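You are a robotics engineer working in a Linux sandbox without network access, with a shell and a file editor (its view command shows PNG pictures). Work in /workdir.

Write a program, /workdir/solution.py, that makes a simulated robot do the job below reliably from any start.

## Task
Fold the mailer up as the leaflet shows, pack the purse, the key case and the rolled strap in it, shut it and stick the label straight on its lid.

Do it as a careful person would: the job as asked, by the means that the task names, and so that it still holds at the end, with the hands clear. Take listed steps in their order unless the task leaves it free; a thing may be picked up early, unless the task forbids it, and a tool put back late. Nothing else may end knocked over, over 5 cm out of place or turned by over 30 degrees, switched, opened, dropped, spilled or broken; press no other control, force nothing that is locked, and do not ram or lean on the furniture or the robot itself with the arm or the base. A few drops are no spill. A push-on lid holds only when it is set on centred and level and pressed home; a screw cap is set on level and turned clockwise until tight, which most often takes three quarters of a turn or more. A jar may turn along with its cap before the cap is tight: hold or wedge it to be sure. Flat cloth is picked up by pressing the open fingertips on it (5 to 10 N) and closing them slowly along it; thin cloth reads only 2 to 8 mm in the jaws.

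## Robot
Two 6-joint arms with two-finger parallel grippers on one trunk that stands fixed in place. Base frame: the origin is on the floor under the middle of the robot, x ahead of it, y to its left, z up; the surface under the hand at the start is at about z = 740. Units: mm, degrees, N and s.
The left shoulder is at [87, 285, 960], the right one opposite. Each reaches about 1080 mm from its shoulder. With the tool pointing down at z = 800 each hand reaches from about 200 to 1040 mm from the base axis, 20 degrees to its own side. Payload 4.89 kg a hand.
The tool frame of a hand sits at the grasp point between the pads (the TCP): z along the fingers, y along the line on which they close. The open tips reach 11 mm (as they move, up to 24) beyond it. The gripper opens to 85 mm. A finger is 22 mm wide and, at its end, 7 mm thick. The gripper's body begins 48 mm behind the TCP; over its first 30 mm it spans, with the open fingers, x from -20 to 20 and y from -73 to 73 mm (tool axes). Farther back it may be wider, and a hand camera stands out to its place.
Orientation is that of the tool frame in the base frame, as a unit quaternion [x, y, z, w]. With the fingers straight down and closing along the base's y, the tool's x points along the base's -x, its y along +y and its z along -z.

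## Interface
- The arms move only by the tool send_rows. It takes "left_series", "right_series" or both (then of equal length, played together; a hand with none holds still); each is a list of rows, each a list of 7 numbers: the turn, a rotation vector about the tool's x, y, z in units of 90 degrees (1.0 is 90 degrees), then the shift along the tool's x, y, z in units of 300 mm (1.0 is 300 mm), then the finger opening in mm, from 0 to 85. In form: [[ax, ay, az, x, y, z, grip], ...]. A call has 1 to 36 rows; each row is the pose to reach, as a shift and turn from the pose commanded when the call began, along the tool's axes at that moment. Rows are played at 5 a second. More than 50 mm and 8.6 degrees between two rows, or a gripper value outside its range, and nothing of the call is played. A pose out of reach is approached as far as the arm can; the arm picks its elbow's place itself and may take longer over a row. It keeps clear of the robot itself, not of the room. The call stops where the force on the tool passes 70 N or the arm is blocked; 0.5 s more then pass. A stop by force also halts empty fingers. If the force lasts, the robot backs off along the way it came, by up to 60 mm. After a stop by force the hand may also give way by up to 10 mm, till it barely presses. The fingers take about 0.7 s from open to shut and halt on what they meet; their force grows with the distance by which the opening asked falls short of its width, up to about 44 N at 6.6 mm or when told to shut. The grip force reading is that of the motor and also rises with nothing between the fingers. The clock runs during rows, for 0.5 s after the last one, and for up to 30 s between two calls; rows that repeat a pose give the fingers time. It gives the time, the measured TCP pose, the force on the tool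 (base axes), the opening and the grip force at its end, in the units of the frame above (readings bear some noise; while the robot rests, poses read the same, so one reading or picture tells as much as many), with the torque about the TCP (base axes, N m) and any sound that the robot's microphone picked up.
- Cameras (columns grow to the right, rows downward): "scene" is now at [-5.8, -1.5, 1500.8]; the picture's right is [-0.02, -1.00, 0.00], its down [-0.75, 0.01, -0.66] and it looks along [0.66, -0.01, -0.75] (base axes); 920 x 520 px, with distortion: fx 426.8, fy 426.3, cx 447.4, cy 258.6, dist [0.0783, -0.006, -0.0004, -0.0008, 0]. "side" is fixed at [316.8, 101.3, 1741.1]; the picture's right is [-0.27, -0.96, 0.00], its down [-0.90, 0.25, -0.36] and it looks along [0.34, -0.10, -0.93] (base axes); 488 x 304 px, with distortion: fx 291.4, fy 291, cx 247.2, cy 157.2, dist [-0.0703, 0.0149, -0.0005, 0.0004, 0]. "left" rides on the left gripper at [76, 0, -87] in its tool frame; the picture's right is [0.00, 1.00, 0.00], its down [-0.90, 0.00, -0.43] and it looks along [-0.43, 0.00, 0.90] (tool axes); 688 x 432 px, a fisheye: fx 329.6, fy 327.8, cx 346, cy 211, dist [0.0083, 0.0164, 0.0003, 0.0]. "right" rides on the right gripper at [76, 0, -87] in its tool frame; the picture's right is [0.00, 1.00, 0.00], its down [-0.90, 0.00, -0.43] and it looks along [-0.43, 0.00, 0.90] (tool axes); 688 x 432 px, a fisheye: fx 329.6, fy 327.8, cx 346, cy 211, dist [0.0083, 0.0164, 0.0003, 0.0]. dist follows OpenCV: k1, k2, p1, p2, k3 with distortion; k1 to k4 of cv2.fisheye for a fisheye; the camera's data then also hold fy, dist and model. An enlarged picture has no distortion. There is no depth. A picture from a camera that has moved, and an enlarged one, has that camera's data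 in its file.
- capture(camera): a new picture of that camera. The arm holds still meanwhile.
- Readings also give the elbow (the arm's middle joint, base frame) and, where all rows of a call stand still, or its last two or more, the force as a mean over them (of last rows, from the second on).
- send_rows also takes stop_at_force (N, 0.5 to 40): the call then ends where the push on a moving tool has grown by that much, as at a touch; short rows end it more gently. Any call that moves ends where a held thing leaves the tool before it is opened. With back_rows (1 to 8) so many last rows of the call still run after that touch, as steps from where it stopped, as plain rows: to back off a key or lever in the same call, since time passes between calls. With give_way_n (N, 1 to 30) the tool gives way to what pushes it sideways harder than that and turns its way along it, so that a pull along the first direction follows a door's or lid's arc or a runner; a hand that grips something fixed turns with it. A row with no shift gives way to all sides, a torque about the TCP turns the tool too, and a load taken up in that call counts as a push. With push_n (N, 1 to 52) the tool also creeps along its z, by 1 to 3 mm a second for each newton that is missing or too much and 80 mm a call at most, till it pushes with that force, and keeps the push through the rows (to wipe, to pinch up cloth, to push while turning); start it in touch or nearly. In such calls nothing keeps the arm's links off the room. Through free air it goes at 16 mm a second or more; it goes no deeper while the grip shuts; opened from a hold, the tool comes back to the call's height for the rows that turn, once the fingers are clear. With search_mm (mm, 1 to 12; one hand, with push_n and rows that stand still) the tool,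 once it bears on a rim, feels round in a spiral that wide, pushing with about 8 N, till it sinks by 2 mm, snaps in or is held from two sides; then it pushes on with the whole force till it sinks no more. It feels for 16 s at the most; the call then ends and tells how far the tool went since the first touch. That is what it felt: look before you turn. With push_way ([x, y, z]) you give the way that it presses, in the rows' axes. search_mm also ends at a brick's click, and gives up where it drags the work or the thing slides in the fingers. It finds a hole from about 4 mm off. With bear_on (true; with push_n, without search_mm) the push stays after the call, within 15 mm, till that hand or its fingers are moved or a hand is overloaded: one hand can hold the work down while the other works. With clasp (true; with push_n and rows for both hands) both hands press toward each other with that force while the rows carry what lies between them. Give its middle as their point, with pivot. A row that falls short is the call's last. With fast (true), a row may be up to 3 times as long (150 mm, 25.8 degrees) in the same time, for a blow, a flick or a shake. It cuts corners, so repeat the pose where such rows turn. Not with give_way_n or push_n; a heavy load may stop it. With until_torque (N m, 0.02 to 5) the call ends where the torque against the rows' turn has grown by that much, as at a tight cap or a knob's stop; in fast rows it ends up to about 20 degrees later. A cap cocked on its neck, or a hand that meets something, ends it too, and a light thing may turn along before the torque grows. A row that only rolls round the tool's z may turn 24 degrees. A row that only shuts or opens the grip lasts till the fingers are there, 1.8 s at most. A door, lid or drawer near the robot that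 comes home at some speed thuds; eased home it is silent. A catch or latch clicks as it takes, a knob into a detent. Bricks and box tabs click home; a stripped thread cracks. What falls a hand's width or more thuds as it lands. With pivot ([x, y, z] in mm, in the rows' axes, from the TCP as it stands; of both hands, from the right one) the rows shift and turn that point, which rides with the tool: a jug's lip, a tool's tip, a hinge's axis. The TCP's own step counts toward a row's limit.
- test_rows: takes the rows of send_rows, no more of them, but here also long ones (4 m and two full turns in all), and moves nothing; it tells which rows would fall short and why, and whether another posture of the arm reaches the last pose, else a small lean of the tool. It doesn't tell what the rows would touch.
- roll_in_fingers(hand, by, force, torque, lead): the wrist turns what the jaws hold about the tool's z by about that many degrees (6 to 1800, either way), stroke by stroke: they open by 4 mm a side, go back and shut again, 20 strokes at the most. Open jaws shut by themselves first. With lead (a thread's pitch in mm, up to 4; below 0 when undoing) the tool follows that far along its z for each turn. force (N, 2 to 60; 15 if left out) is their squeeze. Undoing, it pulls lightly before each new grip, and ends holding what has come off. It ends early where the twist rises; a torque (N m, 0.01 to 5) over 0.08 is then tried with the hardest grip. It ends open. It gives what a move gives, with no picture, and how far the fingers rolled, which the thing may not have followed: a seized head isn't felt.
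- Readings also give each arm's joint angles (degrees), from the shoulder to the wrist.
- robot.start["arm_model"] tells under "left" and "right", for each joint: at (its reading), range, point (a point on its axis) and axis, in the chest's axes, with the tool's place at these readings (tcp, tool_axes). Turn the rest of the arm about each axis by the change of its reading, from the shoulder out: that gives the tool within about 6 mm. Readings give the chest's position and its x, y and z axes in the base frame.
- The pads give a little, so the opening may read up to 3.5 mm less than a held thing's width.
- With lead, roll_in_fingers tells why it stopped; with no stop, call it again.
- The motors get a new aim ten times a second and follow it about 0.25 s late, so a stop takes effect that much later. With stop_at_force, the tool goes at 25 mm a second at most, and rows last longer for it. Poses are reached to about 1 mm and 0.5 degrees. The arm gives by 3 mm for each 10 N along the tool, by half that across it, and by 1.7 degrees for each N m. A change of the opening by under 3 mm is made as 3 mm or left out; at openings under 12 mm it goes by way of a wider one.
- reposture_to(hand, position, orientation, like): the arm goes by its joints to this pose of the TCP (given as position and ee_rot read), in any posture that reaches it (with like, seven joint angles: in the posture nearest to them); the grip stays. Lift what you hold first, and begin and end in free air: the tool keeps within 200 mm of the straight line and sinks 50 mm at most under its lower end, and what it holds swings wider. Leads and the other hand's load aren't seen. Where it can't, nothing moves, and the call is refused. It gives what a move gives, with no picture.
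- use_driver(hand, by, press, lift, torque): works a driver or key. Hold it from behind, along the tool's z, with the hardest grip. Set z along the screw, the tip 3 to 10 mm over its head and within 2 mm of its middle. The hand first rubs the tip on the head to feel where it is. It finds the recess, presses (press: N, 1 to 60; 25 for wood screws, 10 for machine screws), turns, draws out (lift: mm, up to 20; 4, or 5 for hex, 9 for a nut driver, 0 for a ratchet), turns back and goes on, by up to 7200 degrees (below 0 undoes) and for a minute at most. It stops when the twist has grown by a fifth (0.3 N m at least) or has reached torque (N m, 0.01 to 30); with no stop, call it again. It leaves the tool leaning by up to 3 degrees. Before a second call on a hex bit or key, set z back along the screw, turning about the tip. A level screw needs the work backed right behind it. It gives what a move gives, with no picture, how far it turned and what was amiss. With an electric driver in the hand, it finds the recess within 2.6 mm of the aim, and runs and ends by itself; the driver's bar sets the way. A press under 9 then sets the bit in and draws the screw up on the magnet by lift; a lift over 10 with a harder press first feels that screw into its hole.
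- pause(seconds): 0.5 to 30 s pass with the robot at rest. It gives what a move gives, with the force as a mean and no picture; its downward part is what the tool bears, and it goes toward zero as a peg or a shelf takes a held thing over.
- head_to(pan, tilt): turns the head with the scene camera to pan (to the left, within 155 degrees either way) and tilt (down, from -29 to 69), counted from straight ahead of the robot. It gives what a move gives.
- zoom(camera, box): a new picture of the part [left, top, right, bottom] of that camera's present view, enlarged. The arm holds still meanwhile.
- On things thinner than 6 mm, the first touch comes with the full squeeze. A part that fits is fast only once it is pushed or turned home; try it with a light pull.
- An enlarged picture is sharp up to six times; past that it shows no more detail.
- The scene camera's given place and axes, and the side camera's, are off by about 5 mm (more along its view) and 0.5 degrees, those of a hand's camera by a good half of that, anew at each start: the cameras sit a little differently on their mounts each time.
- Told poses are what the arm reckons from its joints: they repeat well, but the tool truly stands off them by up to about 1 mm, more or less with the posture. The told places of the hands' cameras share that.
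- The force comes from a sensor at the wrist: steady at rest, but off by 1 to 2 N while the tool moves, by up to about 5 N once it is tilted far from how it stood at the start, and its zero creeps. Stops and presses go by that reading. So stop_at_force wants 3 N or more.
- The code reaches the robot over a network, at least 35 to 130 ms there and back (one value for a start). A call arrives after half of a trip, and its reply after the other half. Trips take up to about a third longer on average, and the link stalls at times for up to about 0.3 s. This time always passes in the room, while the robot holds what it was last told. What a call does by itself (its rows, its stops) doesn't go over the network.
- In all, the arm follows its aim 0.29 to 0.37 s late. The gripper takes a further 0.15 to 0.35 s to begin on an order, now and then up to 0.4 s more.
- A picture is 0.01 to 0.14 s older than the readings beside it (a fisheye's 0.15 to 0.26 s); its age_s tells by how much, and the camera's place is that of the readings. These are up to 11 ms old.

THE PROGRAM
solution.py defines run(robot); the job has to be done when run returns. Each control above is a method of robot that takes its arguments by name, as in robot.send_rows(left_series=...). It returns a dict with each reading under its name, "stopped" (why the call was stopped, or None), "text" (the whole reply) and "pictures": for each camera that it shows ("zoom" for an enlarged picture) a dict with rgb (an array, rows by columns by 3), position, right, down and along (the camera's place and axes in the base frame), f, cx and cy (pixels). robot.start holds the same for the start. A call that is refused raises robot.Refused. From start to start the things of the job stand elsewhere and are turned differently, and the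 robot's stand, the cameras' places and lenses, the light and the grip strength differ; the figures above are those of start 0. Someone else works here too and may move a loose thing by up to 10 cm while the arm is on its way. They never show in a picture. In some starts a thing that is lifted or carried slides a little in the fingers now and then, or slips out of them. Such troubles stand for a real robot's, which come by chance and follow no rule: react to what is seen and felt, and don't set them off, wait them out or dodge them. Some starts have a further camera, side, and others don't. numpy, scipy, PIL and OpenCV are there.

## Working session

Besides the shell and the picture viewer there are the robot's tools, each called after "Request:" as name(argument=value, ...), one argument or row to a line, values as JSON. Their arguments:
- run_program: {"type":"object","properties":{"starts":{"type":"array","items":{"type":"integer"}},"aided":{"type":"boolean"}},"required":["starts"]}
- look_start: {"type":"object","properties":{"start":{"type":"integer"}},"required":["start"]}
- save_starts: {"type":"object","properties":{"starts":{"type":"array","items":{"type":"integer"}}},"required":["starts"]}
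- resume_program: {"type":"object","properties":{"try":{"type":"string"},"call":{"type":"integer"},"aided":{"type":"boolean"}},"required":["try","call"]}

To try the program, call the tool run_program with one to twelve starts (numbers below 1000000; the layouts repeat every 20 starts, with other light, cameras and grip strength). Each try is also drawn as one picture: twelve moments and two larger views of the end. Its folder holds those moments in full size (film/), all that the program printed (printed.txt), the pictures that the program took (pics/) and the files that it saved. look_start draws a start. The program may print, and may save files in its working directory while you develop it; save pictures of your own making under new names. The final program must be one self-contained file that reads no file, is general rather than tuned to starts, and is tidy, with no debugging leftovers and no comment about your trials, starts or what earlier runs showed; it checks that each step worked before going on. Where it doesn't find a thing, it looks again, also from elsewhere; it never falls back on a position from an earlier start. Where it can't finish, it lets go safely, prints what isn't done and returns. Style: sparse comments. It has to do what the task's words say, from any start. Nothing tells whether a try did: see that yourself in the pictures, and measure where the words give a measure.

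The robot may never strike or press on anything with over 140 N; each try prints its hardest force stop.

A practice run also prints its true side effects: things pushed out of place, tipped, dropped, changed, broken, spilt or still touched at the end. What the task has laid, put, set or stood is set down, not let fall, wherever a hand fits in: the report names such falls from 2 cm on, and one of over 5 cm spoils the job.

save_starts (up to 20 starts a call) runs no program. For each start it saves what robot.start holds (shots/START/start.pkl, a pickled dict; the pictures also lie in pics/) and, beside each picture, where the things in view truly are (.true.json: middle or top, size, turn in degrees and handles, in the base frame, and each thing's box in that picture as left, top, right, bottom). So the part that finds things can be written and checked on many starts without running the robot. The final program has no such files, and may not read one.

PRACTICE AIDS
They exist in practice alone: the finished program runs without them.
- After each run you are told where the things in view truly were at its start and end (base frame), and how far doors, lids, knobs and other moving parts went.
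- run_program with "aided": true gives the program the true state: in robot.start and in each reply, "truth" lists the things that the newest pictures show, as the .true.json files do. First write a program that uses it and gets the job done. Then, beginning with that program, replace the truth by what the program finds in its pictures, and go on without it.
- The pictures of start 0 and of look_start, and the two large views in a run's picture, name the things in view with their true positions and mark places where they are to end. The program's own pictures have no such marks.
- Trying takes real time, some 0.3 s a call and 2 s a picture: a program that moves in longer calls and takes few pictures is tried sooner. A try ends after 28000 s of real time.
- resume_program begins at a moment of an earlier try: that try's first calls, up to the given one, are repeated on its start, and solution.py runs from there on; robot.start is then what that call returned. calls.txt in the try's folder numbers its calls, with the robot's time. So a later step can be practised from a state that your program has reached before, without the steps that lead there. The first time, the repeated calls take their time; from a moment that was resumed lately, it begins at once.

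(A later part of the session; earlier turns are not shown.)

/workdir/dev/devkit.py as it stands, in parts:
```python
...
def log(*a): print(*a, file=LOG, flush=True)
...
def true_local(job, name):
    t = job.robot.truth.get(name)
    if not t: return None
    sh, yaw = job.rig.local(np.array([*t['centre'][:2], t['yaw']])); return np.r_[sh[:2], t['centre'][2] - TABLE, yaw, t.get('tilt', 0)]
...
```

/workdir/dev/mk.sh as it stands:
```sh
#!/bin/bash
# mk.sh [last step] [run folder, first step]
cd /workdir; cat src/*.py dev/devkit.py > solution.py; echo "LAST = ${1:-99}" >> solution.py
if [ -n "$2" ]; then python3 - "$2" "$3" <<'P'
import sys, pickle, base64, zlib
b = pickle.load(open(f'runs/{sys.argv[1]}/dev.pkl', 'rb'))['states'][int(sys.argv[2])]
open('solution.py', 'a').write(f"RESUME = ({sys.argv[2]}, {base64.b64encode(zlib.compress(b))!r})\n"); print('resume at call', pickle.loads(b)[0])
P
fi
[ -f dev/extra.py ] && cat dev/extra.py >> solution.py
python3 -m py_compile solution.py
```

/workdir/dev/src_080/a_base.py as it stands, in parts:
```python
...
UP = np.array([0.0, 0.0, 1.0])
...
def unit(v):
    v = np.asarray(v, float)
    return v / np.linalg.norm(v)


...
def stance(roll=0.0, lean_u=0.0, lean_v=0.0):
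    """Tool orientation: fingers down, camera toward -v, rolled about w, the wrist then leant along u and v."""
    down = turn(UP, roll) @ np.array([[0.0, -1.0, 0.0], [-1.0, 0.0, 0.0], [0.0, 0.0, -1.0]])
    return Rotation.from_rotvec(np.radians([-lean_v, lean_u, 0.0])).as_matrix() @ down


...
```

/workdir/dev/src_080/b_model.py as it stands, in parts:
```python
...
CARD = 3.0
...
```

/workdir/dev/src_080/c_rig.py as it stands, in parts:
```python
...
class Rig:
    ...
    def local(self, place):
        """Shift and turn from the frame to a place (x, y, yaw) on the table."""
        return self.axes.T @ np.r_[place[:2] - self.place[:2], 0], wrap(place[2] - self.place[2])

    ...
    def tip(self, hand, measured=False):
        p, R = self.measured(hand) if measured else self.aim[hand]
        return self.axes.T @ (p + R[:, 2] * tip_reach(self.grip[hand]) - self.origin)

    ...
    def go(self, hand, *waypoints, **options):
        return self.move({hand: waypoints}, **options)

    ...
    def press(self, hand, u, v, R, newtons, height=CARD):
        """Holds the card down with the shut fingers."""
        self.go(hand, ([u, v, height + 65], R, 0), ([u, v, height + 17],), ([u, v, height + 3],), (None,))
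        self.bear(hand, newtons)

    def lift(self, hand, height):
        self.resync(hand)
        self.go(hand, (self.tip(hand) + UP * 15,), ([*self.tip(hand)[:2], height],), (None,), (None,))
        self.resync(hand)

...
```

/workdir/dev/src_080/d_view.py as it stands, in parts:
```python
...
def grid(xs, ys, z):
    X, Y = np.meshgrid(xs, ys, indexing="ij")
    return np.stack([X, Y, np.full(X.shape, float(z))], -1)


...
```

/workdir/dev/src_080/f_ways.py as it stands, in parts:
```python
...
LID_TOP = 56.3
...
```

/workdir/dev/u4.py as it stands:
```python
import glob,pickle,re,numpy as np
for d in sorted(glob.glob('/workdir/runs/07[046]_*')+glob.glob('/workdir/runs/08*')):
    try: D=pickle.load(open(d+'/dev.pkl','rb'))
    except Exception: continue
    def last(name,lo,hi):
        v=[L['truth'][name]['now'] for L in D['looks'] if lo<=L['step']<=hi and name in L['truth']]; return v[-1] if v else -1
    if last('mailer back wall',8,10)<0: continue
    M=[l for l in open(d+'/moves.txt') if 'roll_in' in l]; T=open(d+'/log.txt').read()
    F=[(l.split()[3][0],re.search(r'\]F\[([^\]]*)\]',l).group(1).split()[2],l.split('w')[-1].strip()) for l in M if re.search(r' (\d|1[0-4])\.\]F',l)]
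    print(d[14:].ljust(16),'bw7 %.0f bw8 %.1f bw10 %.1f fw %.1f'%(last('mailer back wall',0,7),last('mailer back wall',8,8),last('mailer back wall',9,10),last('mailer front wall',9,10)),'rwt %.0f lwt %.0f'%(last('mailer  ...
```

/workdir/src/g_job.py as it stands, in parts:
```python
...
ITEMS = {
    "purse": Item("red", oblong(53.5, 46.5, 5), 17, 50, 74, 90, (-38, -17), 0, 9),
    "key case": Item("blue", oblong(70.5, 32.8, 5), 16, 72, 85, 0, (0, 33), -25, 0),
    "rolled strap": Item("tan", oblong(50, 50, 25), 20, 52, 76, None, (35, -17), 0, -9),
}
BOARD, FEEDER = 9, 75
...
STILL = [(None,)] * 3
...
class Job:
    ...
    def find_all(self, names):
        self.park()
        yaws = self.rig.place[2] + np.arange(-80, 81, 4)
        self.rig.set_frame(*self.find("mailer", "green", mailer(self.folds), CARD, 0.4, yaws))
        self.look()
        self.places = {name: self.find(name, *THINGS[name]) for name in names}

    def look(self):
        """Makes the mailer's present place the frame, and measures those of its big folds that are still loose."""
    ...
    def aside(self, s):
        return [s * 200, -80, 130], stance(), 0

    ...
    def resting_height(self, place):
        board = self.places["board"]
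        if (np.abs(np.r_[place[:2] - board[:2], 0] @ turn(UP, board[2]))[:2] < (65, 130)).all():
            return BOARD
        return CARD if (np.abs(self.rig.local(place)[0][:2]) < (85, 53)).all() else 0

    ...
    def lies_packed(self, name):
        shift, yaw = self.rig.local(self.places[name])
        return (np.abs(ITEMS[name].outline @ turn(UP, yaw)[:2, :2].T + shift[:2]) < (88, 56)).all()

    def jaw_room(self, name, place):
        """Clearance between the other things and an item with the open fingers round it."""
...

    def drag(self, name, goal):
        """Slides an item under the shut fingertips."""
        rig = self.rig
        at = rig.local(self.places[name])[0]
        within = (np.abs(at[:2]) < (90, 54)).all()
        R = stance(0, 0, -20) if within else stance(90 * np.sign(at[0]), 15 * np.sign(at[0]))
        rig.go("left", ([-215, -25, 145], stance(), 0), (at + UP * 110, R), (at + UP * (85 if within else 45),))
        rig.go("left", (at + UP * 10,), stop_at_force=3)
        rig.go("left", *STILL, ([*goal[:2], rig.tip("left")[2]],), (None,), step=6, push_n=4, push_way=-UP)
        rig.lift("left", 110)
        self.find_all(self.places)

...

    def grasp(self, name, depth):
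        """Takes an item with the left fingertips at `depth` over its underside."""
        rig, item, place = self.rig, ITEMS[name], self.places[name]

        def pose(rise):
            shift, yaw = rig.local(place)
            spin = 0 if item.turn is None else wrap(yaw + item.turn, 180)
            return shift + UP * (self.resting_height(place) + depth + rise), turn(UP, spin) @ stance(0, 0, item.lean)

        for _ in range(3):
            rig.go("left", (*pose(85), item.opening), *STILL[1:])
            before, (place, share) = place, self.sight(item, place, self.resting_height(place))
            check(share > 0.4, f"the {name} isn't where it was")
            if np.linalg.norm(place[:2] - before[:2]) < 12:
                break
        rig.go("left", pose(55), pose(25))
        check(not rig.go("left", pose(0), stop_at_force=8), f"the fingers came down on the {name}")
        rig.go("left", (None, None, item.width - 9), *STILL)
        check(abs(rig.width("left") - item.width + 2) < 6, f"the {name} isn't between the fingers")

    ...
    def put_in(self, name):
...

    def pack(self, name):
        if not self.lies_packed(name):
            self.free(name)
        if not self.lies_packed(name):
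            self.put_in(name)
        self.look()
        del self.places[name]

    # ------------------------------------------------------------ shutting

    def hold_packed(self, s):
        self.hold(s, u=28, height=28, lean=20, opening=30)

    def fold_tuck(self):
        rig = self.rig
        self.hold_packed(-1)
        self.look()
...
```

Request:
run_program(
  starts=[130016,141008,152005,163019],
  aided=true,
)

```text
start 130016: the program ran to its end; ended at 495 s after 227 calls; force stops 0; side effects: none; picture: runs/082_start130016/film.png
truly, at the start (base frame, mm): mailer middle [500.0, -76.0, 741.0], turned -103.0 degrees; purse middle [466.0, 251.0, 758.0], turned -67.0 degrees; mailer inside top [504.0, -77.0, 743.0], turned -103.0 degrees; key case middle [547.0, 275.0, 758.0], turned -78.0 degrees; rolled strap middle [628.0, 300.0, 759.0], turned 107.0 degrees; label middle [593.0, -388.0, 815.0], turned -91.0 degrees; order board middle [547.0, 275.0, 744.0], turned -73.0 degrees; mailer right lid wing middle [635.0, -212.0, 741.0], turned to 0.0 degrees (shut 90.0, open 0.0); label feeder middle [653.0, -389.0, 777.0], turned -91.0 degrees; mailer right back ear middle [552.0, -205.0, 741.0], turned to 0.0 degrees (shut 90.0, open 0.0); mailer lid middle [657.0, -113.0, 741.0], turned to -0.0 degrees (shut 90.0, open 0.0); mailer left inner wall middle [542.0, 102.0, 741.0], turned to 0.0 degrees (shut 90.0, open 0.0); mailer tuck flap middle [732.0, -130.0, 741.0], turned to -0.0 degrees (shut 90.0, open 0.0); mailer back wall middle [580.0, -94.0, 741.0], turned to -0.0 degrees (shut 90.0, open 0.0); mailer right outer wall middle [472.0, -193.0, 741.0], turned to -0.0 degrees (shut 90.0, open 0.0); mailer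 right wall top middle [465.0, -223.0, 741.0], turned to 0.0 degrees (shut 90.0, open 0.0)
truly, at the end (base frame, mm): mailer middle [500.0, 6.0, 741.0], turned -90.0 degrees; purse middle [483.0, 44.0, 752.0], turned 0.0 degrees; mailer inside top [504.0, 6.0, 743.0], turned -90.0 degrees; key case middle [533.0, 7.0, 752.0], turned -90.0 degrees; rolled strap middle [483.0, -27.0, 753.0], turned 106.0 degrees; label middle [593.0, -388.0, 815.0], turned -91.0 degrees; order board middle [519.0, 260.0, 744.0], turned -73.0 degrees; mailer left lid wing middle [554.0, 108.0, 850.0], turned to 0.5 degrees (shut 90.0, open 0.0); mailer left wall top middle [500.0, 96.0, 796.0], turned to 93.1 degrees (shut 90.0, open 0.0); mailer left outer wall middle [500.0, 99.0, 769.0], turned to 89.5 degrees (shut 90.0, open 0.0); mailer left front ear middle [469.0, 96.0, 768.0], turned to 89.5 degrees (shut 90.0, open 0.0); mailer left inner wall middle [500.0, 92.0, 769.0], turned to 86.1 degrees (shut 90.0, open 0.0); mailer left back ear middle [530.0, 96.0, 768.0], turned to 89.5 degrees (shut 90.0, open 0.0); mailer lid middle [555.0, 6.0, 849.0], turned to 0.3 degrees (shut 90.0, open 0.0); mailer front wall middle [446.0, 6.0, 769.0], turned to 90.2 degrees (shut 90.0, open 0.0); mailer tuck flap middle [555.0, 6.0, 925.0], turned to 0.1 degrees (shut 90.0, open 0.0)
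truly, parts that move: mailer right lid wing turns from 90 (shut) to 0 (open) degrees: 0 at the start, 0 to 0.1 on the way, 0.1 at the end; mailer right back ear turns from 90 (shut) to 0 (open) degrees: 0 at the start, -27.8 to 90 on the way, 89.5 at the end; mailer lid turns from 90 (shut) to 0 (open) degrees: -0 at the start, -0 to 1.2 on the way, 0.3 at the end; mailer left inner wall turns from 90 (shut) to 0 (open) degrees: 0 at the start, 0 to 109.9 on the way, 86.1 at the end; mailer tuck flap turns from 90 (shut) to 0 (open) degrees: -0 at the start, -0 to 0.1 on the way, 0.1 at the end; mailer back wall turns from 90 (shut) to 0 (open) degrees: -0 at the start, -0 to 148.1 on the way, 89.4 at the end; mailer right outer wall turns from 90 (shut) to 0 (open) degrees: -0 at the start, -0 to 90.4 on the way, 89.5 at the end; mailer right wall top turns from 90 (shut) to 0 (open) degrees: 0 at the start, 0 to 93.9 on the way, 92.5 at the end

start 141008: the program ran to its end; ended at 652 s after 325 calls; force stops 0; side effects: parcel board was pushed out of place; picture: runs/082_start141008/film.png
truly, at the start (base frame, mm): mailer middle [672.0, -120.0, 741.0], turned -95.0 degrees; purse middle [753.0, 269.0, 758.0], turned -90.0 degrees; mailer inside top [676.0, -120.0, 743.0], turned -95.0 degrees; key case middle [837.0, 260.0, 758.0], turned -101.0 degrees; rolled strap middle [922.0, 252.0, 759.0], turned 84.0 degrees; label middle [773.0, -428.0, 815.0], turned -102.0 degrees; mailer right wall top middle [659.0, -271.0, 741.0], turned to 0.0 degrees (shut 90.0, open 0.0); mailer right inner wall middle [656.0, -301.0, 741.0], turned to 0.0 degrees (shut 90.0, open 0.0); mailer right outer wall middle [662.0, -240.0, 741.0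], turned to -0.0 degrees (shut 90.0, open 0.0); mailer right front ear middle [583.0, -226.0, 741.0], turned to -0.0 degrees (shut 90.0, open 0.0); mailer right back ear middle [742.0, -240.0, 741.0], turned to 0.0 degrees (shut 90.0, open 0.0); mailer front wall middle [591.0, -112.0, 741.0], turned to -0.0 degrees (shut 90.0, open 0.0); mailer back wall middle [754.0, -127.0, 741.0], turned to -0.0 degrees (shut 90.0, open 0.0); mailer right lid wing middle [825.0, -235.0, 741.0], turned to 0.0 degrees (shut 90.0, open 0.0); label feeder middle [832.0, -440.0, 777.0], turned -102.0 degrees; mailer lid middle [833.0, -134.0, 741.0], turned to -0.0 degrees (shut 90.0, open 0.0)
truly, at the end (base frame, mm): mailer middle [654.0, 6.0, 741.0], turned -90.0 degrees; purse middle [638.0, 45.0, 752.0], turned 0.0 degrees; mailer inside top [658.0, 6.0, 743.0], turned -90.0 degrees; key case middle [686.0, 7.0, 752.0], turned -90.0 degrees; rolled strap middle [638.0, -25.0, 753.0], turned 84.0 degrees; label middle [773.0, -428.0, 815.0], turned -102.0 degrees; order board middle [663.0, 232.0, 744.0], turned -96.0 degrees; mailer left lid wing middle [708.0, 108.0, 850.0], turned to 0.5 degrees (shut 90.0, open 0.0); mailer left wall top middle [654.0, 96.0, 796.0], turned to 92.8 degrees (shut 90.0, open 0.0); mailer left outer wall middle [654.0, 100.0, 769.0], turned to 89.5 degrees (shut 90.0, open 0.0); mailer left front ear middle [623.0, 96.0, 767.0], turned to 89.5 degrees (shut 90.0, open 0.0); mailer left inner wall middle [654.0, 93.0, 769.0], turned to 86.4 degrees (shut 90.0, open 0.0); mailer left back ear middle [684.0, 96.0, 768.0], turned to 89.5 degrees (shut 90.0, open 0.0); mailer lid middle [708.0, 6.0, 849.0], turned to 0.5 degrees (shut 90.0, open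 0.0); mailer front wall middle [600.0, 6.0, 769.0], turned to 90.4 degrees (shut 90.0, open 0.0); mailer tuck flap middle [708.0, 6.0, 925.0], turned to 0.1 degrees (shut 90.0, open 0.0)
truly, parts that move: mailer right wall top turns from 90 (shut) to 0 (open) degrees: 0 at the start, 0 to 94.7 on the way, 93.6 at the end; mailer right inner wall turns from 90 (shut) to 0 (open) degrees: 0 at the start, 0 to 109.6 on the way, 85.7 at the end; mailer right outer wall turns from 90 (shut) to 0 (open) degrees: -0 at the start, -0 to 90.4 on the way, 89.5 at the end; mailer right front ear turns from 90 (shut) to 0 (open) degrees: -0 at the start, -22.3 to 90 on the way, 89.5 at the end; mailer right back ear turns from 90 (shut) to 0 (open) degrees: 0 at the start, -28.8 to 90.1 on the way, 89.5 at the end; mailer front wall turns from 90 (shut) to 0 (open) degrees: -0 at the start, -0 to 144.3 on the way, 90.4 at the end; mailer back wall turns from 90 (shut) to 0 (open) degrees: -0 at the start, -0 to 148.4 on the way, 89.4 at the end; mailer right lid wing turns from 90 (shut) to 0 (open) degrees: 0 at the start, 0 to 0.1 on the way, 0.1 at the end
Trying to pack the purse: the fingers came down on the purse
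Trying to pack the purse: the fingers came down on the purse
Trying to pack the purse: the fingers came down on the purse

start 152005: the program ran to its end; ended at 512 s after 235 calls; force stops 0; side effects: parcel board was pushed out of place; picture: runs/082_start152005/film.png
truly, at the start (base frame, mm): mailer middle [550.0, 15.0, 741.0], turned -70.0 degrees; purse middle [561.0, 341.0, 758.0], turned 11.0 degrees; mailer inside top [554.0, 16.0, 743.0], turned -70.0 degrees; key case middle [555.0, 426.0, 758.0], turned 0.0 degrees; rolled strap middle [548.0, 511.0, 759.0], turned -175.0 degrees; label middle [607.0, -271.0, 815.0], turned -106.0 degrees; mailer right outer wall middle [591.0, -99.0, 741.0], turned to -0.0 degrees (shut 90.0, open 0.0); mailer right front ear middle [513.0, -119.0, 741.0], turned to -0.0 degrees (shut 90.0, open 0.0); mailer right wall top middle [601.0, -128.0, 741.0], turned to 0.0 degrees (shut 90.0, open 0.0); order board middle [555.0, 426.0, 744.0], turned 5.0 degrees; mailer right inner wall middle [612.0, -157.0, 741.0], turned to 0.0 degrees (shut 90.0, open 0.0); mailer front wall middle [474.0, -13.0, 741.0], turned to 0.0 degrees (shut 90.0, open 0.0); mailer right back ear middle [664.0, -65.0, 741.0], turned to 0.0 degrees (shut 90.0, open 0.0); label feeder middle [664.0, -287.0, 777.0], turned -106.0 degrees; flannel middle [796.0, 595.0, 761.0], its own corners [[817.0, 584.0, 741.0], [721.0, 617.0, 741.0], [852.0, 522.0, 769.0], [926.0, 538.0, 745.0]], 25% lying open; mailer back wall middle [627.0, 42.0, 741.0], turned to -0.0 degrees (shut 90.0, open 0.0)
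truly, at the end (base frame, mm): mailer middle [506.0, 6.0, 741.0], turned -90.0 degrees; purse middle [491.0, 44.0, 752.0], turned 1.0 degrees; mailer inside top [510.0, 6.0, 743.0], turned -90.0 degrees; key case middle [541.0, 7.0, 752.0], turned -90.0 degrees; rolled strap middle [491.0, -28.0, 753.0], turned -175.0 degrees; label middle [607.0, -271.0, 815.0], turned -106.0 degrees; mailer left lid wing middle [560.0, 108.0, 850.0], turned to 0.5 degrees (shut 90.0, open 0.0); mailer left wall top middle [506.0, 96.0, 796.0], turned to 91.6 degrees (shut 90.0, open 0.0); mailer left outer wall middle [506.0, 99.0, 769.0], turned to 89.5 degrees (shut 90.0, open 0.0); mailer left front ear middle [475.0, 96.0, 768.0], turned to 89.5 degrees (shut 90.0, open 0.0); mailer left inner wall middle [506.0, 92.0, 769.0], turned to 87.6 degrees (shut 90.0, open 0.0); mailer left back ear middle [536.0, 96.0, 768.0], turned to 89.5 degrees (shut 90.0, open 0.0); order board middle [559.0, 341.0, 744.0], turned 4.0 degrees; mailer lid middle [561.0, 6.0, 849.0], turned to 0.5 degrees (shut 90.0, open 0.0); mailer front wall middle [452.0, 5.0, 769.0], turned to 90.3 degrees (shut 90.0, open 0.0); mailer tuck flap middle [561.0, 6.0, 925.0], turned to 0.1 degrees (shut 90.0, open 0.0)
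truly, parts that move: mailer right outer wall turns from 90 (shut) to 0 (open) degrees: -0 at the start, -0 to 90.4 on the way, 89.5 at the end; mailer right front ear turns from 90 (shut) to 0 (open) degrees: -0 at the start, -18.9 to 90.1 on the way, 89.5 at the end; mailer right wall top turns from 90 (shut) to 0 (open) degrees: 0 at the start, 0 to 94.4 on the way, 93.2 at the end; mailer right inner wall turns from 90 (shut) to 0 (open) degrees: 0 at the start, 0 to 109.3 on the way, 86.1 at the end; mailer front wall turns from 90 (shut) to 0 (open) degrees: 0 at the start, 0 to 143 on the way, 90.3 at the end; mailer right back ear turns from 90 (shut) to 0 (open) degrees: 0 at the start, -38.8 to 90.1 on the way, 89.5 at the end; mailer back wall turns from 90 (shut) to 0 (open) degrees: -0 at the start, -0 to 150.8 on the way, 89.4 at the end; mailer left inner wall turns from 90 (shut) to 0 (open) degrees: 0 at the start, 0 to 109.9 on the way, 87.6 at the end

start 163019: the program ran to its end; ended at 477 s after 210 calls; force stops 0; side effects: none; picture: runs/082_start163019/film.png
truly, at the start (base frame, mm): mailer middle [697.0, -22.0, 741.0], turned -123.0 degrees; purse middle [722.0, 445.0, 758.0], turned 176.0 degrees; mailer inside top [700.0, -24.0, 743.0], turned -123.0 degrees; key case middle [707.0, 361.0, 758.0], turned 165.0 degrees; rolled strap middle [692.0, 278.0, 759.0], turned -10.0 degrees; label middle [666.0, -299.0, 815.0], turned -126.0 degrees; mailer right front ear middle [568.0, -74.0, 741.0], turned to -0.0 degrees (shut 90.0, open 0.0); mailer right wall top middle [614.0, -150.0, 741.0], turned to 0.0 degrees (shut 90.0, open 0.0); mailer right inner wall middle [598.0, -175.0, 741.0], turned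 to 0.0 degrees (shut 90.0, open 0.0); mailer right outer wall middle [631.0, -124.0, 741.0], turned to -0.0 degrees (shut 90.0, open 0.0); mailer right back ear middle [702.0, -161.0, 741.0], turned to 0.0 degrees (shut 90.0, open 0.0); mailer front wall middle [629.0, 22.0, 741.0], turned to 0.0 degrees (shut 90.0, open 0.0); order board middle [707.0, 361.0, 744.0], turned 170.0 degrees; mailer back wall middle [765.0, -67.0, 741.0], turned to -0.0 degrees (shut 90.0, open 0.0); mailer right lid wing middle [778.0, -196.0, 741.0], turned to 0.0 degrees (shut 90.0, open 0.0); label feeder middle [715.0, -335.0, 777.0], turned -126.0 degrees
truly, at the end (base frame, mm): mailer middle [604.0, 8.0, 741.0], turned -90.0 degrees; purse middle [588.0, 44.0, 752.0], turned -179.0 degrees; mailer inside top [608.0, 8.0, 743.0], turned -90.0 degrees; key case middle [637.0, 7.0, 752.0], turned 90.0 degrees; rolled strap middle [587.0, -26.0, 753.0], turned -7.0 degrees; label middle [666.0, -299.0, 815.0], turned -126.0 degrees; mailer left lid wing middle [659.0, 110.0, 850.0], turned to 0.4 degrees (shut 90.0, open 0.0); mailer left wall top middle [604.0, 98.0, 796.0], turned to 93.1 degrees (shut 90.0, open 0.0); mailer left outer wall middle [604.0, 101.0, 769.0], turned to 89.5 degrees (shut 90.0, open 0.0); mailer left front ear middle [574.0, 98.0, 768.0], turned to 89.5 degrees (shut 90.0, open 0.0); mailer left inner wall middle [604.0, 94.0, 769.0], turned to 86.2 degrees (shut 90.0, open 0.0); mailer left back ear middle [635.0, 98.0, 768.0], turned to 89.5 degrees (shut 90.0, open 0.0); order board middle [704.0, 334.0, 744.0], turned 170.0 degrees; mailer lid middle [659.0, 8.0, 849.0], turned to 0.5 degrees (shut 90.0, open 0.0); mailer front wall middle [551.0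, 8.0, 769.0], turned to 90.2 degrees (shut 90.0, open 0.0); mailer tuck flap middle [659.0, 8.0, 925.0], turned to 0.1 degrees (shut 90.0, open 0.0)
truly, parts that move: mailer right front ear turns from 90 (shut) to 0 (open) degrees: -0 at the start, -19.7 to 89.8 on the way, 89.5 at the end; mailer right wall top turns from 90 (shut) to 0 (open) degrees: 0 at the start, 0 to 88.2 on the way, 87.8 at the end; mailer right inner wall turns from 90 (shut) to 0 (open) degrees: 0 at the start, 0 to 110.3 on the way, 91.4 at the end; mailer right outer wall turns from 90 (shut) to 0 (open) degrees: -0 at the start, -0 to 90.4 on the way, 89.5 at the end; mailer right back ear turns from 90 (shut) to 0 (open) degrees: 0 at the start, -27.8 to 89.8 on the way, 89.5 at the end; mailer front wall turns from 90 (shut) to 0 (open) degrees: 0 at the start, 0 to 143.3 on the way, 90.2 at the end; mailer back wall turns from 90 (shut) to 0 (open) degrees: -0 at the start, -0 to 148 on the way, 89.4 at the end; mailer right lid wing turns from 90 (shut) to 0 (open) degrees: 0 at the start, 0 to 0.1 on the way, 0.1 at the end
```

```bash
cd /workdir && python3 - <<'E'
p='/workdir/src/g_job.py'; s=open(p).read()
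old=s[s.index('    def drag(self, name, goal):'):s.index('    def grasp(self, name, depth):')]
new='''    def drag(self, name, goal, R, height):
        """Slides an item under the shut fingertips."""
        rig = self.rig
        at = rig.local(self.places[name])[0]
        rig.go("left", ([-215, -25, 145], stance(), 0), (at + UP * 110, R), (at + UP * height,))
        rig.go("left", (at + UP * 10,), stop_at_force=3)
        rig.go("left", *STILL, ([*goal[:2], rig.tip("left")[2]],), (None,), step=6, push_n=4, push_way=-UP)
        rig.lift("left", 110)
        self.find_all(self.places)

    def free(self, name):
        """Deals with a fallen item that leans on the box's wall, or lies on the table with no room for the fingers."""
        rig, place = self.rig, self.places[name]
        at, now = rig.local(place)[0], self.jaw_room(name, place)
        if self.resting_height(place) == CARD:
            rig.go("right", self.aside(1))
            rig.press("right", 92, 0, stance(90, 30), 15, LID_TOP + 2)
            self.drag(name, np.multiply(ITEMS[name].spot, 0.7), stance(-90, -10, -15), 85)
        elif self.resting_height(place) == 0 and now < 3:
            for shift in sorted(grid(*[np.r_[-96:97:8]] * 2, 0).reshape(-1, 3), key=np.linalg.norm):
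                if self.jaw_room(name, place + shift) > 12 and self.jaw_room(name, place + shift / 2) > now - 4:
                    return self.drag(name, rig.local(place + shift)[0], stance(*np.sign(at[0]) * np.r_[90, 15]), 45)

'''
s=s.replace(old,new)
old=s[s.index('    def pack(self, name):'):s.index('    # ------------------------------------------------------------ shutting')]
new='''    def pack(self, wanted):
        """An item that leaves no room for the fingers round the wanted one goes in ahead of it."""
        while wanted in self.places:
            name = max((n for n in ITEMS if n in self.places), key=lambda n: min(self.jaw_room(n, self.places[n]), 3))
            name = name if self.resting_height(self.places[wanted]) == BOARD else wanted
            if not self.lies_packed(name):
                self.free(name)
            if not self.lies_packed(name):
                self.put_in(name)
            self.look()
            del self.places[name]

'''
s=s.replace(old,new)
open(p,'w').write(s)
E
cat > dev/extra.py <<'E'
_pack = Job.pack
DID = set()
def spoil(self, name, to, R=None):
    rig = self.rig; item = ITEMS[name]
    rig.go("left", ([-215, -25, 145], stance(0, 0, item.lean))); self.grasp(name, 6 - 0.04 * item.lean)
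    rig.go("left", ([*rig.tip('left')[:2], 95],), ([*to[:2], 95], R), (to,), (None, None, item.width + 8), *STILL, ([*to[:2], 110],))
    self.find_all(self.places); log('SPOIL', name, to, rig.local(self.places[name]), 'room', self.jaw_room(name, self.places[name]), true_local(self, name))
def pack(self, name):
    rig = self.rig
    kind = int(np.argmin(np.abs(np.array([500, 672, 550, 697]) - [t for t in self.robot.start['truth'] if t['name'] == 'mailer'][0]['centre'][0])))
    if name not in DID:
        DID.add(name)
        at = rig.local(self.places[name])[0] if name in self.places else None
        if name == 'purse' and kind in (0, 1):
            k = rig.local(self.places['key case'])[0]; spoil(self, name, k + unit(at - k) * 59 + UP * 15)
        if name == 'purse' and kind == 2: spoil(self, name, np.array([-76, -10, 68.]), stance())
        if name == 'rolled strap' and kind in (0, 2): spoil(self, name, np.array([-135, 0, 8.]), stance(-90))
        if name == 'key case' and kind == 3: spoil(self, name, np.array([0, -14, 90.]), stance(0, 0, -25))
        if name == 'rolled strap' and kind == 3: spoil(self, name, np.array([30, -45, 68.]), stance())
    _pack(self, name)
Job.pack = pack
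_drag = Job.drag
def drag(self, name, goal, *x):
    a = self.rig.local(self.places[name]); _drag(self, name, goal, *x); log('DRAG', name, a, goal, self.rig.local(self.places[name]), 'room', self.jaw_room(name, self.places[name]), true_local(self, name))
Job.drag = drag
E
dev/mk.sh 16
```

```text
(no output)
```

Request:
run_program(
  starts=[130016,141008,152005,163019],
  aided=true,
)

```text
start 130016: the program ran to its end; ended at 481 s after 217 calls; force stops 0; side effects: none; picture: runs/083_start130016/film.png
truly, at the start (base frame, mm): mailer middle [500.0, -76.0, 741.0], turned -103.0 degrees; purse middle [466.0, 251.0, 758.0], turned -67.0 degrees; mailer inside top [504.0, -77.0, 743.0], turned -103.0 degrees; key case middle [547.0, 275.0, 758.0], turned -78.0 degrees; rolled strap middle [628.0, 300.0, 759.0], turned 107.0 degrees; label middle [593.0, -388.0, 815.0], turned -91.0 degrees; order board middle [547.0, 275.0, 744.0], turned -73.0 degrees; mailer right lid wing middle [635.0, -212.0, 741.0], turned to 0.0 degrees (shut 90.0, open 0.0); label feeder middle [653.0, -389.0, 777.0], turned -91.0 degrees; mailer right back ear middle [552.0, -205.0, 741.0], turned to 0.0 degrees (shut 90.0, open 0.0); mailer lid middle [657.0, -113.0, 741.0], turned to -0.0 degrees (shut 90.0, open 0.0); mailer left inner wall middle [542.0, 102.0, 741.0], turned to 0.0 degrees (shut 90.0, open 0.0); mailer tuck flap middle [732.0, -130.0, 741.0], turned to -0.0 degrees (shut 90.0, open 0.0); mailer back wall middle [580.0, -94.0, 741.0], turned to -0.0 degrees (shut 90.0, open 0.0); mailer right outer wall middle [472.0, -193.0, 741.0], turned to -0.0 degrees (shut 90.0, open 0.0); mailer right wall top middle [465.0, -223.0,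 741.0], turned to 0.0 degrees (shut 90.0, open 0.0)
truly, at the end (base frame, mm): mailer middle [470.0, -53.0, 741.0], turned -100.0 degrees; purse middle [465.0, 1.0, 752.0], turned -11.0 degrees; mailer inside top [474.0, -53.0, 743.0], turned -100.0 degrees; key case middle [506.0, -54.0, 752.0], turned -100.0 degrees; rolled strap middle [449.0, -83.0, 753.0], turned 17.0 degrees; label middle [593.0, -388.0, 815.0], turned -91.0 degrees; mailer left lid wing middle [540.0, 39.0, 850.0], turned to 1.1 degrees (shut 90.0, open 0.0); mailer left wall top middle [486.0, 36.0, 797.0], turned to 90.3 degrees (shut 90.0, open 0.0); mailer left outer wall middle [486.0, 40.0, 769.0], turned to 89.5 degrees (shut 90.0, open 0.0); mailer left front ear middle [456.0, 41.0, 768.0], turned to 89.5 degrees (shut 90.0, open 0.0); mailer left inner wall middle [485.0, 32.0, 769.0], turned to 88.9 degrees (shut 90.0, open 0.0); mailer left back ear middle [516.0, 31.0, 768.0], turned to 89.5 degrees (shut 90.0, open 0.0); order board middle [548.0, 275.0, 744.0], turned -73.0 degrees; mailer lid middle [523.0, -62.0, 849.0], turned to 1.1 degrees (shut 90.0, open 0.0); mailer front wall middle [417.0, -44.0, 769.0], turned to 90.3 degrees (shut 90.0, open 0.0); mailer tuck flap middle [522.0, -62.0, 925.0], turned to 0.1 degrees (shut 90.0, open 0.0)
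truly, parts that move: mailer right lid wing turns from 90 (shut) to 0 (open) degrees: 0 at the start, 0 to 0.1 on the way, 0.1 at the end; mailer right back ear turns from 90 (shut) to 0 (open) degrees: 0 at the start, -29.4 to 90 on the way, 89.5 at the end; mailer lid turns from 90 (shut) to 0 (open) degrees: -0 at the start, -0 to 1.3 on the way, 1.1 at the end; mailer left inner wall turns from 90 (shut) to 0 (open) degrees: 0 at the start, 0 to 109.8 on the way, 88.9 at the end; mailer tuck flap turns from 90 (shut) to 0 (open) degrees: -0 at the start, -0 to 0.1 on the way, 0.1 at the end; mailer back wall turns from 90 (shut) to 0 (open) degrees: -0 at the start, -0 to 148.5 on the way, 89.6 at the end; mailer right outer wall turns from 90 (shut) to 0 (open) degrees: -0 at the start, -0 to 90.4 on the way, 89.5 at the end; mailer right wall top turns from 90 (shut) to 0 (open) degrees: 0 at the start, 0 to 94 on the way, 92.6 at the end

start 141008: the program ran to its end; ended at 507 s after 210 calls; force stops 0; side effects: none; picture: runs/083_start141008/film.png
truly, at the start (base frame, mm): mailer middle [672.0, -120.0, 741.0], turned -95.0 degrees; purse middle [753.0, 269.0, 758.0], turned -90.0 degrees; mailer inside top [676.0, -120.0, 743.0], turned -95.0 degrees; key case middle [837.0, 260.0, 758.0], turned -101.0 degrees; rolled strap middle [922.0, 252.0, 759.0], turned 84.0 degrees; label middle [773.0, -428.0, 815.0], turned -102.0 degrees; mailer right wall top middle [659.0, -271.0, 741.0], turned to 0.0 degrees (shut 90.0, open 0.0); mailer right inner wall middle [656.0, -301.0, 741.0], turned to 0.0 degrees (shut 90.0, open 0.0); mailer right outer wall middle [662.0, -240.0, 741.0], turned to -0.0 degrees (shut 90.0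, open 0.0); mailer right front ear middle [583.0, -226.0, 741.0], turned to -0.0 degrees (shut 90.0, open 0.0); mailer right back ear middle [742.0, -240.0, 741.0], turned to 0.0 degrees (shut 90.0, open 0.0); mailer front wall middle [591.0, -112.0, 741.0], turned to -0.0 degrees (shut 90.0, open 0.0); mailer back wall middle [754.0, -127.0, 741.0], turned to -0.0 degrees (shut 90.0, open 0.0); mailer right lid wing middle [825.0, -235.0, 741.0], turned to 0.0 degrees (shut 90.0, open 0.0); label feeder middle [832.0, -440.0, 777.0], turned -102.0 degrees; mailer lid middle [833.0, -134.0, 741.0], turned to -0.0 degrees (shut 90.0, open 0.0)
truly, at the end (base frame, mm): mailer middle [655.0, 6.0, 741.0], turned -90.0 degrees; purse middle [638.0, 44.0, 752.0], turned -179.0 degrees; mailer inside top [659.0, 6.0, 743.0], turned -90.0 degrees; key case middle [688.0, 7.0, 752.0], turned -90.0 degrees; rolled strap middle [639.0, -28.0, 753.0], turned 82.0 degrees; label middle [773.0, -428.0, 815.0], turned -102.0 degrees; mailer left lid wing middle [709.0, 108.0, 850.0], turned to 0.5 degrees (shut 90.0, open 0.0); mailer left wall top middle [655.0, 97.0, 796.0], turned to 92.6 degrees (shut 90.0, open 0.0); mailer left outer wall middle [655.0, 100.0, 769.0], turned to 89.5 degrees (shut 90.0, open 0.0); mailer left front ear middle [624.0, 96.0, 768.0], turned to 89.5 degrees (shut 90.0, open 0.0); mailer left inner wall middle [655.0, 93.0, 769.0], turned to 86.7 degrees (shut 90.0, open 0.0); mailer left back ear middle [685.0, 96.0, 768.0], turned to 89.5 degrees (shut 90.0, open 0.0); mailer lid middle [709.0, 6.0, 849.0], turned to 0.4 degrees (shut 90.0, open 0.0); mailer front wall middle [601.0, 6.0, 769.0], turned to 90.2 degrees (shut 90.0, open 0.0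); order board middle [838.0, 260.0, 744.0], turned -96.0 degrees; mailer tuck flap middle [710.0, 6.0, 925.0], turned to 0.1 degrees (shut 90.0, open 0.0)
truly, parts that move: mailer right wall top turns from 90 (shut) to 0 (open) degrees: 0 at the start, 0 to 94.2 on the way, 92.8 at the end; mailer right inner wall turns from 90 (shut) to 0 (open) degrees: 0 at the start, 0 to 109.9 on the way, 86.4 at the end; mailer right outer wall turns from 90 (shut) to 0 (open) degrees: -0 at the start, -0 to 90.4 on the way, 89.5 at the end; mailer right front ear turns from 90 (shut) to 0 (open) degrees: -0 at the start, -21.7 to 90 on the way, 89.5 at the end; mailer right back ear turns from 90 (shut) to 0 (open) degrees: 0 at the start, -27.8 to 90.1 on the way, 89.5 at the end; mailer front wall turns from 90 (shut) to 0 (open) degrees: -0 at the start, -0 to 144 on the way, 90.2 at the end; mailer back wall turns from 90 (shut) to 0 (open) degrees: -0 at the start, -0 to 148.1 on the way, 89.4 at the end; mailer right lid wing turns from 90 (shut) to 0 (open) degrees: 0 at the start, 0 to 0.1 on the way, 0.1 at the end
Trying to roll in the right side: the tabs haven't clicked home

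start 152005: the program ran to its end; ended at 469 s after 214 calls; force stops 0; side effects: purse was dropped, not set down; purse was let fall 6 cm into its place; picture: runs/083_start152005/film.png
truly, at the start (base frame, mm): mailer middle [550.0, 15.0, 741.0], turned -70.0 degrees; purse middle [561.0, 341.0, 758.0], turned 11.0 degrees; mailer inside top [554.0, 16.0, 743.0], turned -70.0 degrees; key case middle [555.0, 426.0, 758.0], turned 0.0 degrees; rolled strap middle [548.0, 511.0, 759.0], turned -175.0 degrees; label middle [607.0, -271.0, 815.0], turned -106.0 degrees; mailer right outer wall middle [591.0, -99.0, 741.0], turned to -0.0 degrees (shut 90.0, open 0.0); mailer right front ear middle [513.0, -119.0, 741.0], turned to -0.0 degrees (shut 90.0, open 0.0); mailer right wall top middle [601.0, -128.0, 741.0], turned to 0.0 degrees (shut 90.0, open 0.0); order board middle [555.0, 426.0, 744.0], turned 5.0 degrees; mailer right inner wall middle [612.0, -157.0, 741.0], turned to 0.0 degrees (shut 90.0, open 0.0); mailer front wall middle [474.0, -13.0, 741.0], turned to 0.0 degrees (shut 90.0, open 0.0); mailer right back ear middle [664.0, -65.0, 741.0], turned to 0.0 degrees (shut 90.0, open 0.0); label feeder middle [664.0, -287.0, 777.0], turned -106.0 degrees; flannel middle [796.0, 595.0, 761.0], its own corners [[817.0, 584.0, 741.0], [721.0, 617.0, 741.0], [852.0, 522.0, 769.0], [926.0, 538.0, 745.0]], 25% lying open; mailer back wall middle [627.0, 42.0, 741.0], turned to -0.0 degrees (shut 90.0, open 0.0)
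truly, at the end (base frame, mm): mailer middle [504.0, -2.0, 741.0], turned -91.0 degrees; purse middle [496.0, 35.0, 752.0], turned -4.0 degrees; mailer inside top [508.0, -2.0, 743.0], turned -91.0 degrees; key case middle [538.0, 2.0, 761.0], turned -92.0 degrees; rolled strap middle [488.0, -36.0, 753.0], turned 95.0 degrees; label middle [607.0, -271.0, 815.0], turned -106.0 degrees; mailer left lid wing middle [561.0, 99.0, 850.0], turned to 0.5 degrees (shut 90.0, open 0.0); mailer left wall top middle [506.0, 89.0, 796.0], turned to 94.1 degrees (shut 90.0, open 0.0); mailer left outer wall middle [506.0, 92.0, 769.0], turned to 89.5 degrees (shut 90.0, open 0.0); mailer left front ear middle [476.0, 89.0, 768.0], turned to 89.5 degrees (shut 90.0, open 0.0); mailer left inner wall middle [506.0, 85.0, 769.0], turned to 85.2 degrees (shut 90.0, open 0.0); mailer left back ear middle [537.0, 88.0, 768.0], turned to 89.5 degrees (shut 90.0, open 0.0); mailer lid middle [559.0, -3.0, 849.0], turned to 0.3 degrees (shut 90.0, open 0.0); mailer front wall middle [450.0, -1.0, 769.0], turned to 90.3 degrees (shut 90.0, open 0.0); mailer tuck flap middle [559.0, -3.0, 925.0], turned to 0.1 degrees (shut 90.0, open 0.0); mailer back wall middle [558.0, -3.0, 769.0], turned to 89.4 degrees (shut 90.0, open 0.0)
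truly, parts that move: mailer right outer wall turns from 90 (shut) to 0 (open) degrees: -0 at the start, -0 to 90.4 on the way, 89.5 at the end; mailer right front ear turns from 90 (shut) to 0 (open) degrees: -0 at the start, -20 to 90 on the way, 89.5 at the end; mailer right wall top turns from 90 (shut) to 0 (open) degrees: 0 at the start, 0 to 94.8 on the way, 93.6 at the end; mailer right inner wall turns from 90 (shut) to 0 (open) degrees: 0 at the start, -0.1 to 110.5 on the way, 85.7 at the end; mailer front wall turns from 90 (shut) to 0 (open) degrees: 0 at the start, 0 to 143.4 on the way, 90.3 at the end; mailer right back ear turns from 90 (shut) to 0 (open) degrees: 0 at the start, -29.2 to 90 on the way, 89.5 at the end; mailer back wall turns from 90 (shut) to 0 (open) degrees: -0 at the start, -0 to 148.5 on the way, 89.4 at the end; mailer left inner wall turns from 90 (shut) to 0 (open) degrees: 0 at the start, 0 to 105.6 on the way, 85.2 at the end

start 163019: the program ran to its end; ended at 518 s after 241 calls; force stops 0; side effects: parcel on the floor; purse on the floor; picture: runs/083_start163019/film.png
truly, at the start (base frame, mm): mailer middle [697.0, -22.0, 741.0], turned -123.0 degrees; purse middle [722.0, 445.0, 758.0], turned 176.0 degrees; mailer inside top [700.0, -24.0, 743.0], turned -123.0 degrees; key case middle [707.0, 361.0, 758.0], turned 165.0 degrees; rolled strap middle [692.0, 278.0, 759.0], turned -10.0 degrees; label middle [666.0, -299.0, 815.0], turned -126.0 degrees; mailer right front ear middle [568.0, -74.0, 741.0], turned to -0.0 degrees (shut 90.0, open 0.0); mailer right wall top middle [614.0, -150.0, 741.0], turned to 0.0 degrees (shut 90.0, open 0.0); mailer right inner wall middle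 [598.0, -175.0, 741.0], turned to 0.0 degrees (shut 90.0, open 0.0); mailer right outer wall middle [631.0, -124.0, 741.0], turned to -0.0 degrees (shut 90.0, open 0.0); mailer right back ear middle [702.0, -161.0, 741.0], turned to 0.0 degrees (shut 90.0, open 0.0); mailer front wall middle [629.0, 22.0, 741.0], turned to 0.0 degrees (shut 90.0, open 0.0); order board middle [707.0, 361.0, 744.0], turned 170.0 degrees; mailer back wall middle [765.0, -67.0, 741.0], turned to -0.0 degrees (shut 90.0, open 0.0); mailer right lid wing middle [778.0, -196.0, 741.0], turned to 0.0 degrees (shut 90.0, open 0.0); label feeder middle [715.0, -335.0, 777.0], turned -126.0 degrees
truly, at the end (base frame, mm): mailer middle [637.0, -152.0, 52.0], turned -81.0 degrees; purse middle [424.0, -139.0, 9.0], turned -1.0 degrees; mailer inside top [639.0, -152.0, 49.0], turned -81.0 degrees; key case middle [591.0, 8.0, 749.0], turned 90.0 degrees; rolled strap middle [692.0, 278.0, 759.0], turned -10.0 degrees; label middle [666.0, -299.0, 815.0], turned -126.0 degrees; label feeder middle [715.0, -335.0, 777.0], turned -126.0 degrees; order board middle [707.0, 361.0, 744.0], turned 170.0 degrees
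truly, parts that move: mailer right front ear turns from 90 (shut) to 0 (open) degrees: -0 at the start, -21.9 to 90 on the way, 89.5 at the end; mailer right wall top turns from 90 (shut) to 0 (open) degrees: 0 at the start, 0 to 86 on the way, 85 at the end; mailer right inner wall turns from 90 (shut) to 0 (open) degrees: 0 at the start, 0 to 110.2 on the way, 94.3 at the end; mailer right outer wall turns from 90 (shut) to 0 (open) degrees: -0 at the start, -0 to 90.4 on the way, 89.5 at the end; mailer right back ear turns from 90 (shut) to 0 (open) degrees: 0 at the start, -28.6 to 90 on the way, 89.5 at the end; mailer front wall turns from 90 (shut) to 0 (open) degrees: 0 at the start, 0 to 144.1 on the way, 90.2 at the end; mailer back wall turns from 90 (shut) to 0 (open) degrees: -0 at the start, -0 to 148.4 on the way, 89.4 at the end; mailer right lid wing turns from 90 (shut) to 0 (open) degrees: 0 at the start, 0 to 0.1 on the way, 0.1 at the end
Trying to pack the key case: the mailer is nowhere to be seen
Trying to pack the key case: the mailer is nowhere to be seen
Trying to pack the key case: the mailer is nowhere to be seen
Trying to pack the key case: the mailer is nowhere to be seen
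Trying to pack the key case: the mailer is nowhere to be seen
Trying to pack the key case: the mailer is nowhere to be seen
```

```bash
cd /workdir && for r in 130016 152005 163019; do echo $r; sed -n '/== 14/,$p' runs/083_start$r/log.txt | grep -v 'sight\|nowhere' | cut -c1-170 | sed 's/|.*//' | head -22; done; grep -A3 'spoil' runs/083_start163019/moves.txt | cut -c1-110 | head -8;  grep 'drag\|spoil' runs/083_start130016/moves.txt | cut -c1-110;  grep 'drag' runs/083_start152005/moves.txt | cut -c1-110; python3 dev/u4.py | tail -8
```

```text
130016
== 14 pack the purse call 134 t341
  look#146 find_all [499.9   6.7 -90.1] err[-0.7  0.9 -0.1] sh0.75 b~90  
SPOIL purse [-253.1   -5.    15. ] (array([-257.3,   -0.3,    0. ]), np.float64(26.09283926754253)) room -14.513144965271366 [-254.3   -3.3   18.    23.1    0. ]
    #160 > stopped in row 5 (left hand): the force on the tool changed by as much as was asked; the c
  look#164 pack [500.1   6.3 -90.1] err[-0.3  1.1 -0.1] sh0.75 b~90  
    #173 > stopped in row 5 (left hand): the force on the tool changed by as much as was asked; the c
  look#177 pack [500.1   6.3 -90.1] err[-0.3  1.1 -0.1] sh0.75 b~90  
== 15 pack the key case call 177 t416
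== 16 pack the rolled strap call 177 t416
  look#189 find_all [471.5 -52.3 -99.7] err[-1.   1.4  0.3] sh0.76 b~90  
SPOIL rolled strap [-135.    0.    8.] (array([-198.3,   -4.9,    0. ]), np.float64(-60.324555750749454)) room -6.379078515279922 [-198.5   -3.9   10.   116.7    0. ]
    #194 > stopped in row 1 (left hand): the force on the tool changed by as much as was asked; the c
  look#201 find_all [471.6 -52.3 -99.7] err[-1.   1.4  0.3] sh0.75 b~90  
DRAG rolled strap (array([-198.3,   -4.9,    0. ]), np.float64(-60.324555750749454)) [-185.2   13.5    0. ] (array([-188.4,    8.9,    0. ]), np.float64(-60.3185802476061
    #213 > stopped in row 5 (left hand): the force on the tool changed by as much as was asked; the c
  look#217 pack [471.6 -52.2 -99.7] err[-1.1  1.4  0.3] sh0.75 b~90  
152005
== 14 pack the purse call 143 t348
  look#155 find_all [505.7   7.5 -89.7] err[-0.5  1.7  0.3] sh0.82 b~90  
SPOIL purse [-76. -10.  68.] (array([-28.5,  -9.5,   0. ]), np.float64(-90.2939897968354)) room -60.0 [-29.6 -10.5  12.   90.7 180. ]
  look#161 pack [505.7   7.5 -89.7] err[-0.5  1.7  0.3] sh0.82 b~90  
== 15 pack the key case call 161 t370
    #170 > stopped in row 4 (left hand): the force on the tool changed by as much as was asked; the c
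  look#174 pack [505.8   7.2 -89.7] err[-0.2  1.8  0.3] sh0.82 b~90  
== 16 pack the rolled strap call 174 t402
  look#186 find_all [505.4  -1.4 -91.3] err[-0.6  1.4 -0.3] sh0.82 b~90  
SPOIL rolled strap [-135.    0.    8.] (array([-141.3,   -8.5,    0. ]), np.float64(-68.73411795112123)) room -29.719456935233268 [-142.4   -3.5   10.  -173.7    0. ]
    #191 > stopped in row 1 (left hand): the force on the tool changed by as much as was asked; the c
  look#198 find_all [505.4  -1.4 -91.3] err[-0.6  1.3 -0.3] sh0.81 b~90  
DRAG rolled strap (array([-141.3,   -8.5,    0. ]), np.float64(-68.73411795112123)) [-189.3   -9.6    0. ] (array([-165.4,   -5. ,    0. ]), np.float64(-68.7266106522181)
    #210 > stopped in row 5 (left hand): the force on the tool changed by as much as was asked; the c
  look#214 pack [505.4  -1.3 -91.3] err[-0.7  1.4 -0.3] sh0.82 b~90  
163019
== 14 pack the purse call 137 t350
    #146 > stopped in row 5 (left hand): the force on the tool changed by as much as was asked; the c
  look#150 pack [604.3   8.  -89.7] err[1.  0.3 0.3] sh0.78 b~90  
== 15 pack the key case call 150 t378
    #157 > heard: thud, thud
GAVE UP
#151 t381 spoil:1495 L[-215.  -24.  145.]F[-1.2 -0.8 -1.4]w85.2
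#152 t384 grasp:1108 L[-355.  106.  102.]F[-0.1  1.9 -0.3]w85.2
#154 t385 grasp:1113 L[-353.  105.   42.]F[-0.4  1.4 -0.7]w85.2
#155 t387 grasp:1114 L[-353.  105.   16.]F[-0.1  1.4 -0.5]w85.2
--
#157 t393 spoil:1496 L[ -1. -13. 110.]F[-1.1 -0.3 -1.3]w80.8
#158 t395 park:783 L[ -1. -14. 240.]F[-1.7 -0.3 -1.3]w80.8 R[431. -68. 306.]F[-0.2  0.6  0.2]w0.0
#159 t398 park:784 L[-421.  541.  310.]F[0.1 0.5 0.2]w0.0 R[420. 540. 310.]F[0.2 0.4 0.2]w0.0
#135 t348 spoil:1495 L[-215.  -24.  145.]F[-0.2  0.1  0.7]w0.0
#141 t359 spoil:1496 L[-254.   -4.  110.]F[ 0.5  0.1 -0.6]w58.4
#178 t418 spoil:1495 L[-215.  -25.  145.]F[ 0.4  0.5 -0.6]w85.0
#184 t430 spoil:1496 L[-135.    0.  110.]F[ 0.4 -0.3  0. ]w60.5
#193 t443 drag:1079 L[-198.   -6.   44.]F[-0.9 -0.6 -1.2]w0.0
#194 t445 drag:1080 L[-198.   -6.   22.]F[-0.1  0.3  0.3]w0.0
#195 t448 drag:1081 L[-186.   12.   22.]F[-2.8 -2.2  5.3]w0.0
#196 t449 drag:1082 L[-186.   13.  109.]F[-0.1 -0.4 -1.2]w0.0
#190 t431 drag:1079 L[-141.  -10.   45.]F[ 0.4 -0.8 -0.2]w0.0
#191 t433 drag:1080 L[-142.  -10.   22.]F[-0.3 -1.   1. ]w0.0
#192 t436 drag:1081 L[-189.  -10.   21.]F[-0.1 -1.  -0.2]w0.0
#193 t438 drag:1082 L[-189.  -10.  110.]F[ 0.  -0.7 -0.6]w0.0
082_start130016  bw7 75 bw8 84.5 bw10 82.2 fw 90.4 rwt 92 lwt 93 0 
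082_start141008  bw7 81 bw8 84.7 bw10 82.9 fw 90.1 rwt 94 lwt 93 0 R8.4 L5.9
082_start152005  bw7 78 bw8 85.9 bw10 83.8 fw 89.6 rwt 93 lwt 92 0 R12.3 L8.5
082_start163019  bw7 75 bw8 84.6 bw10 82.5 fw 89.7 rwt 88 lwt 93 0 R11.
083_start130016  bw7 77 bw8 85.0 bw10 83.2 fw 90.1 rwt 93 lwt 90 0 R19. L28.3
083_start141008  bw7 79 bw8 83.3 bw10 82.0 fw 89.7 rwt 93 lwt 93 1 R7.7 R6.9 L6.3
083_start152005  bw7 77 bw8 85.1 bw10 82.6 fw 89.8 rwt 94 lwt 94 0 R9.7 L10.6
083_start163019  bw7 75 bw8 85.1 bw10 82.8 fw 89.6 rwt 85 lwt 94 0 R16.9
```

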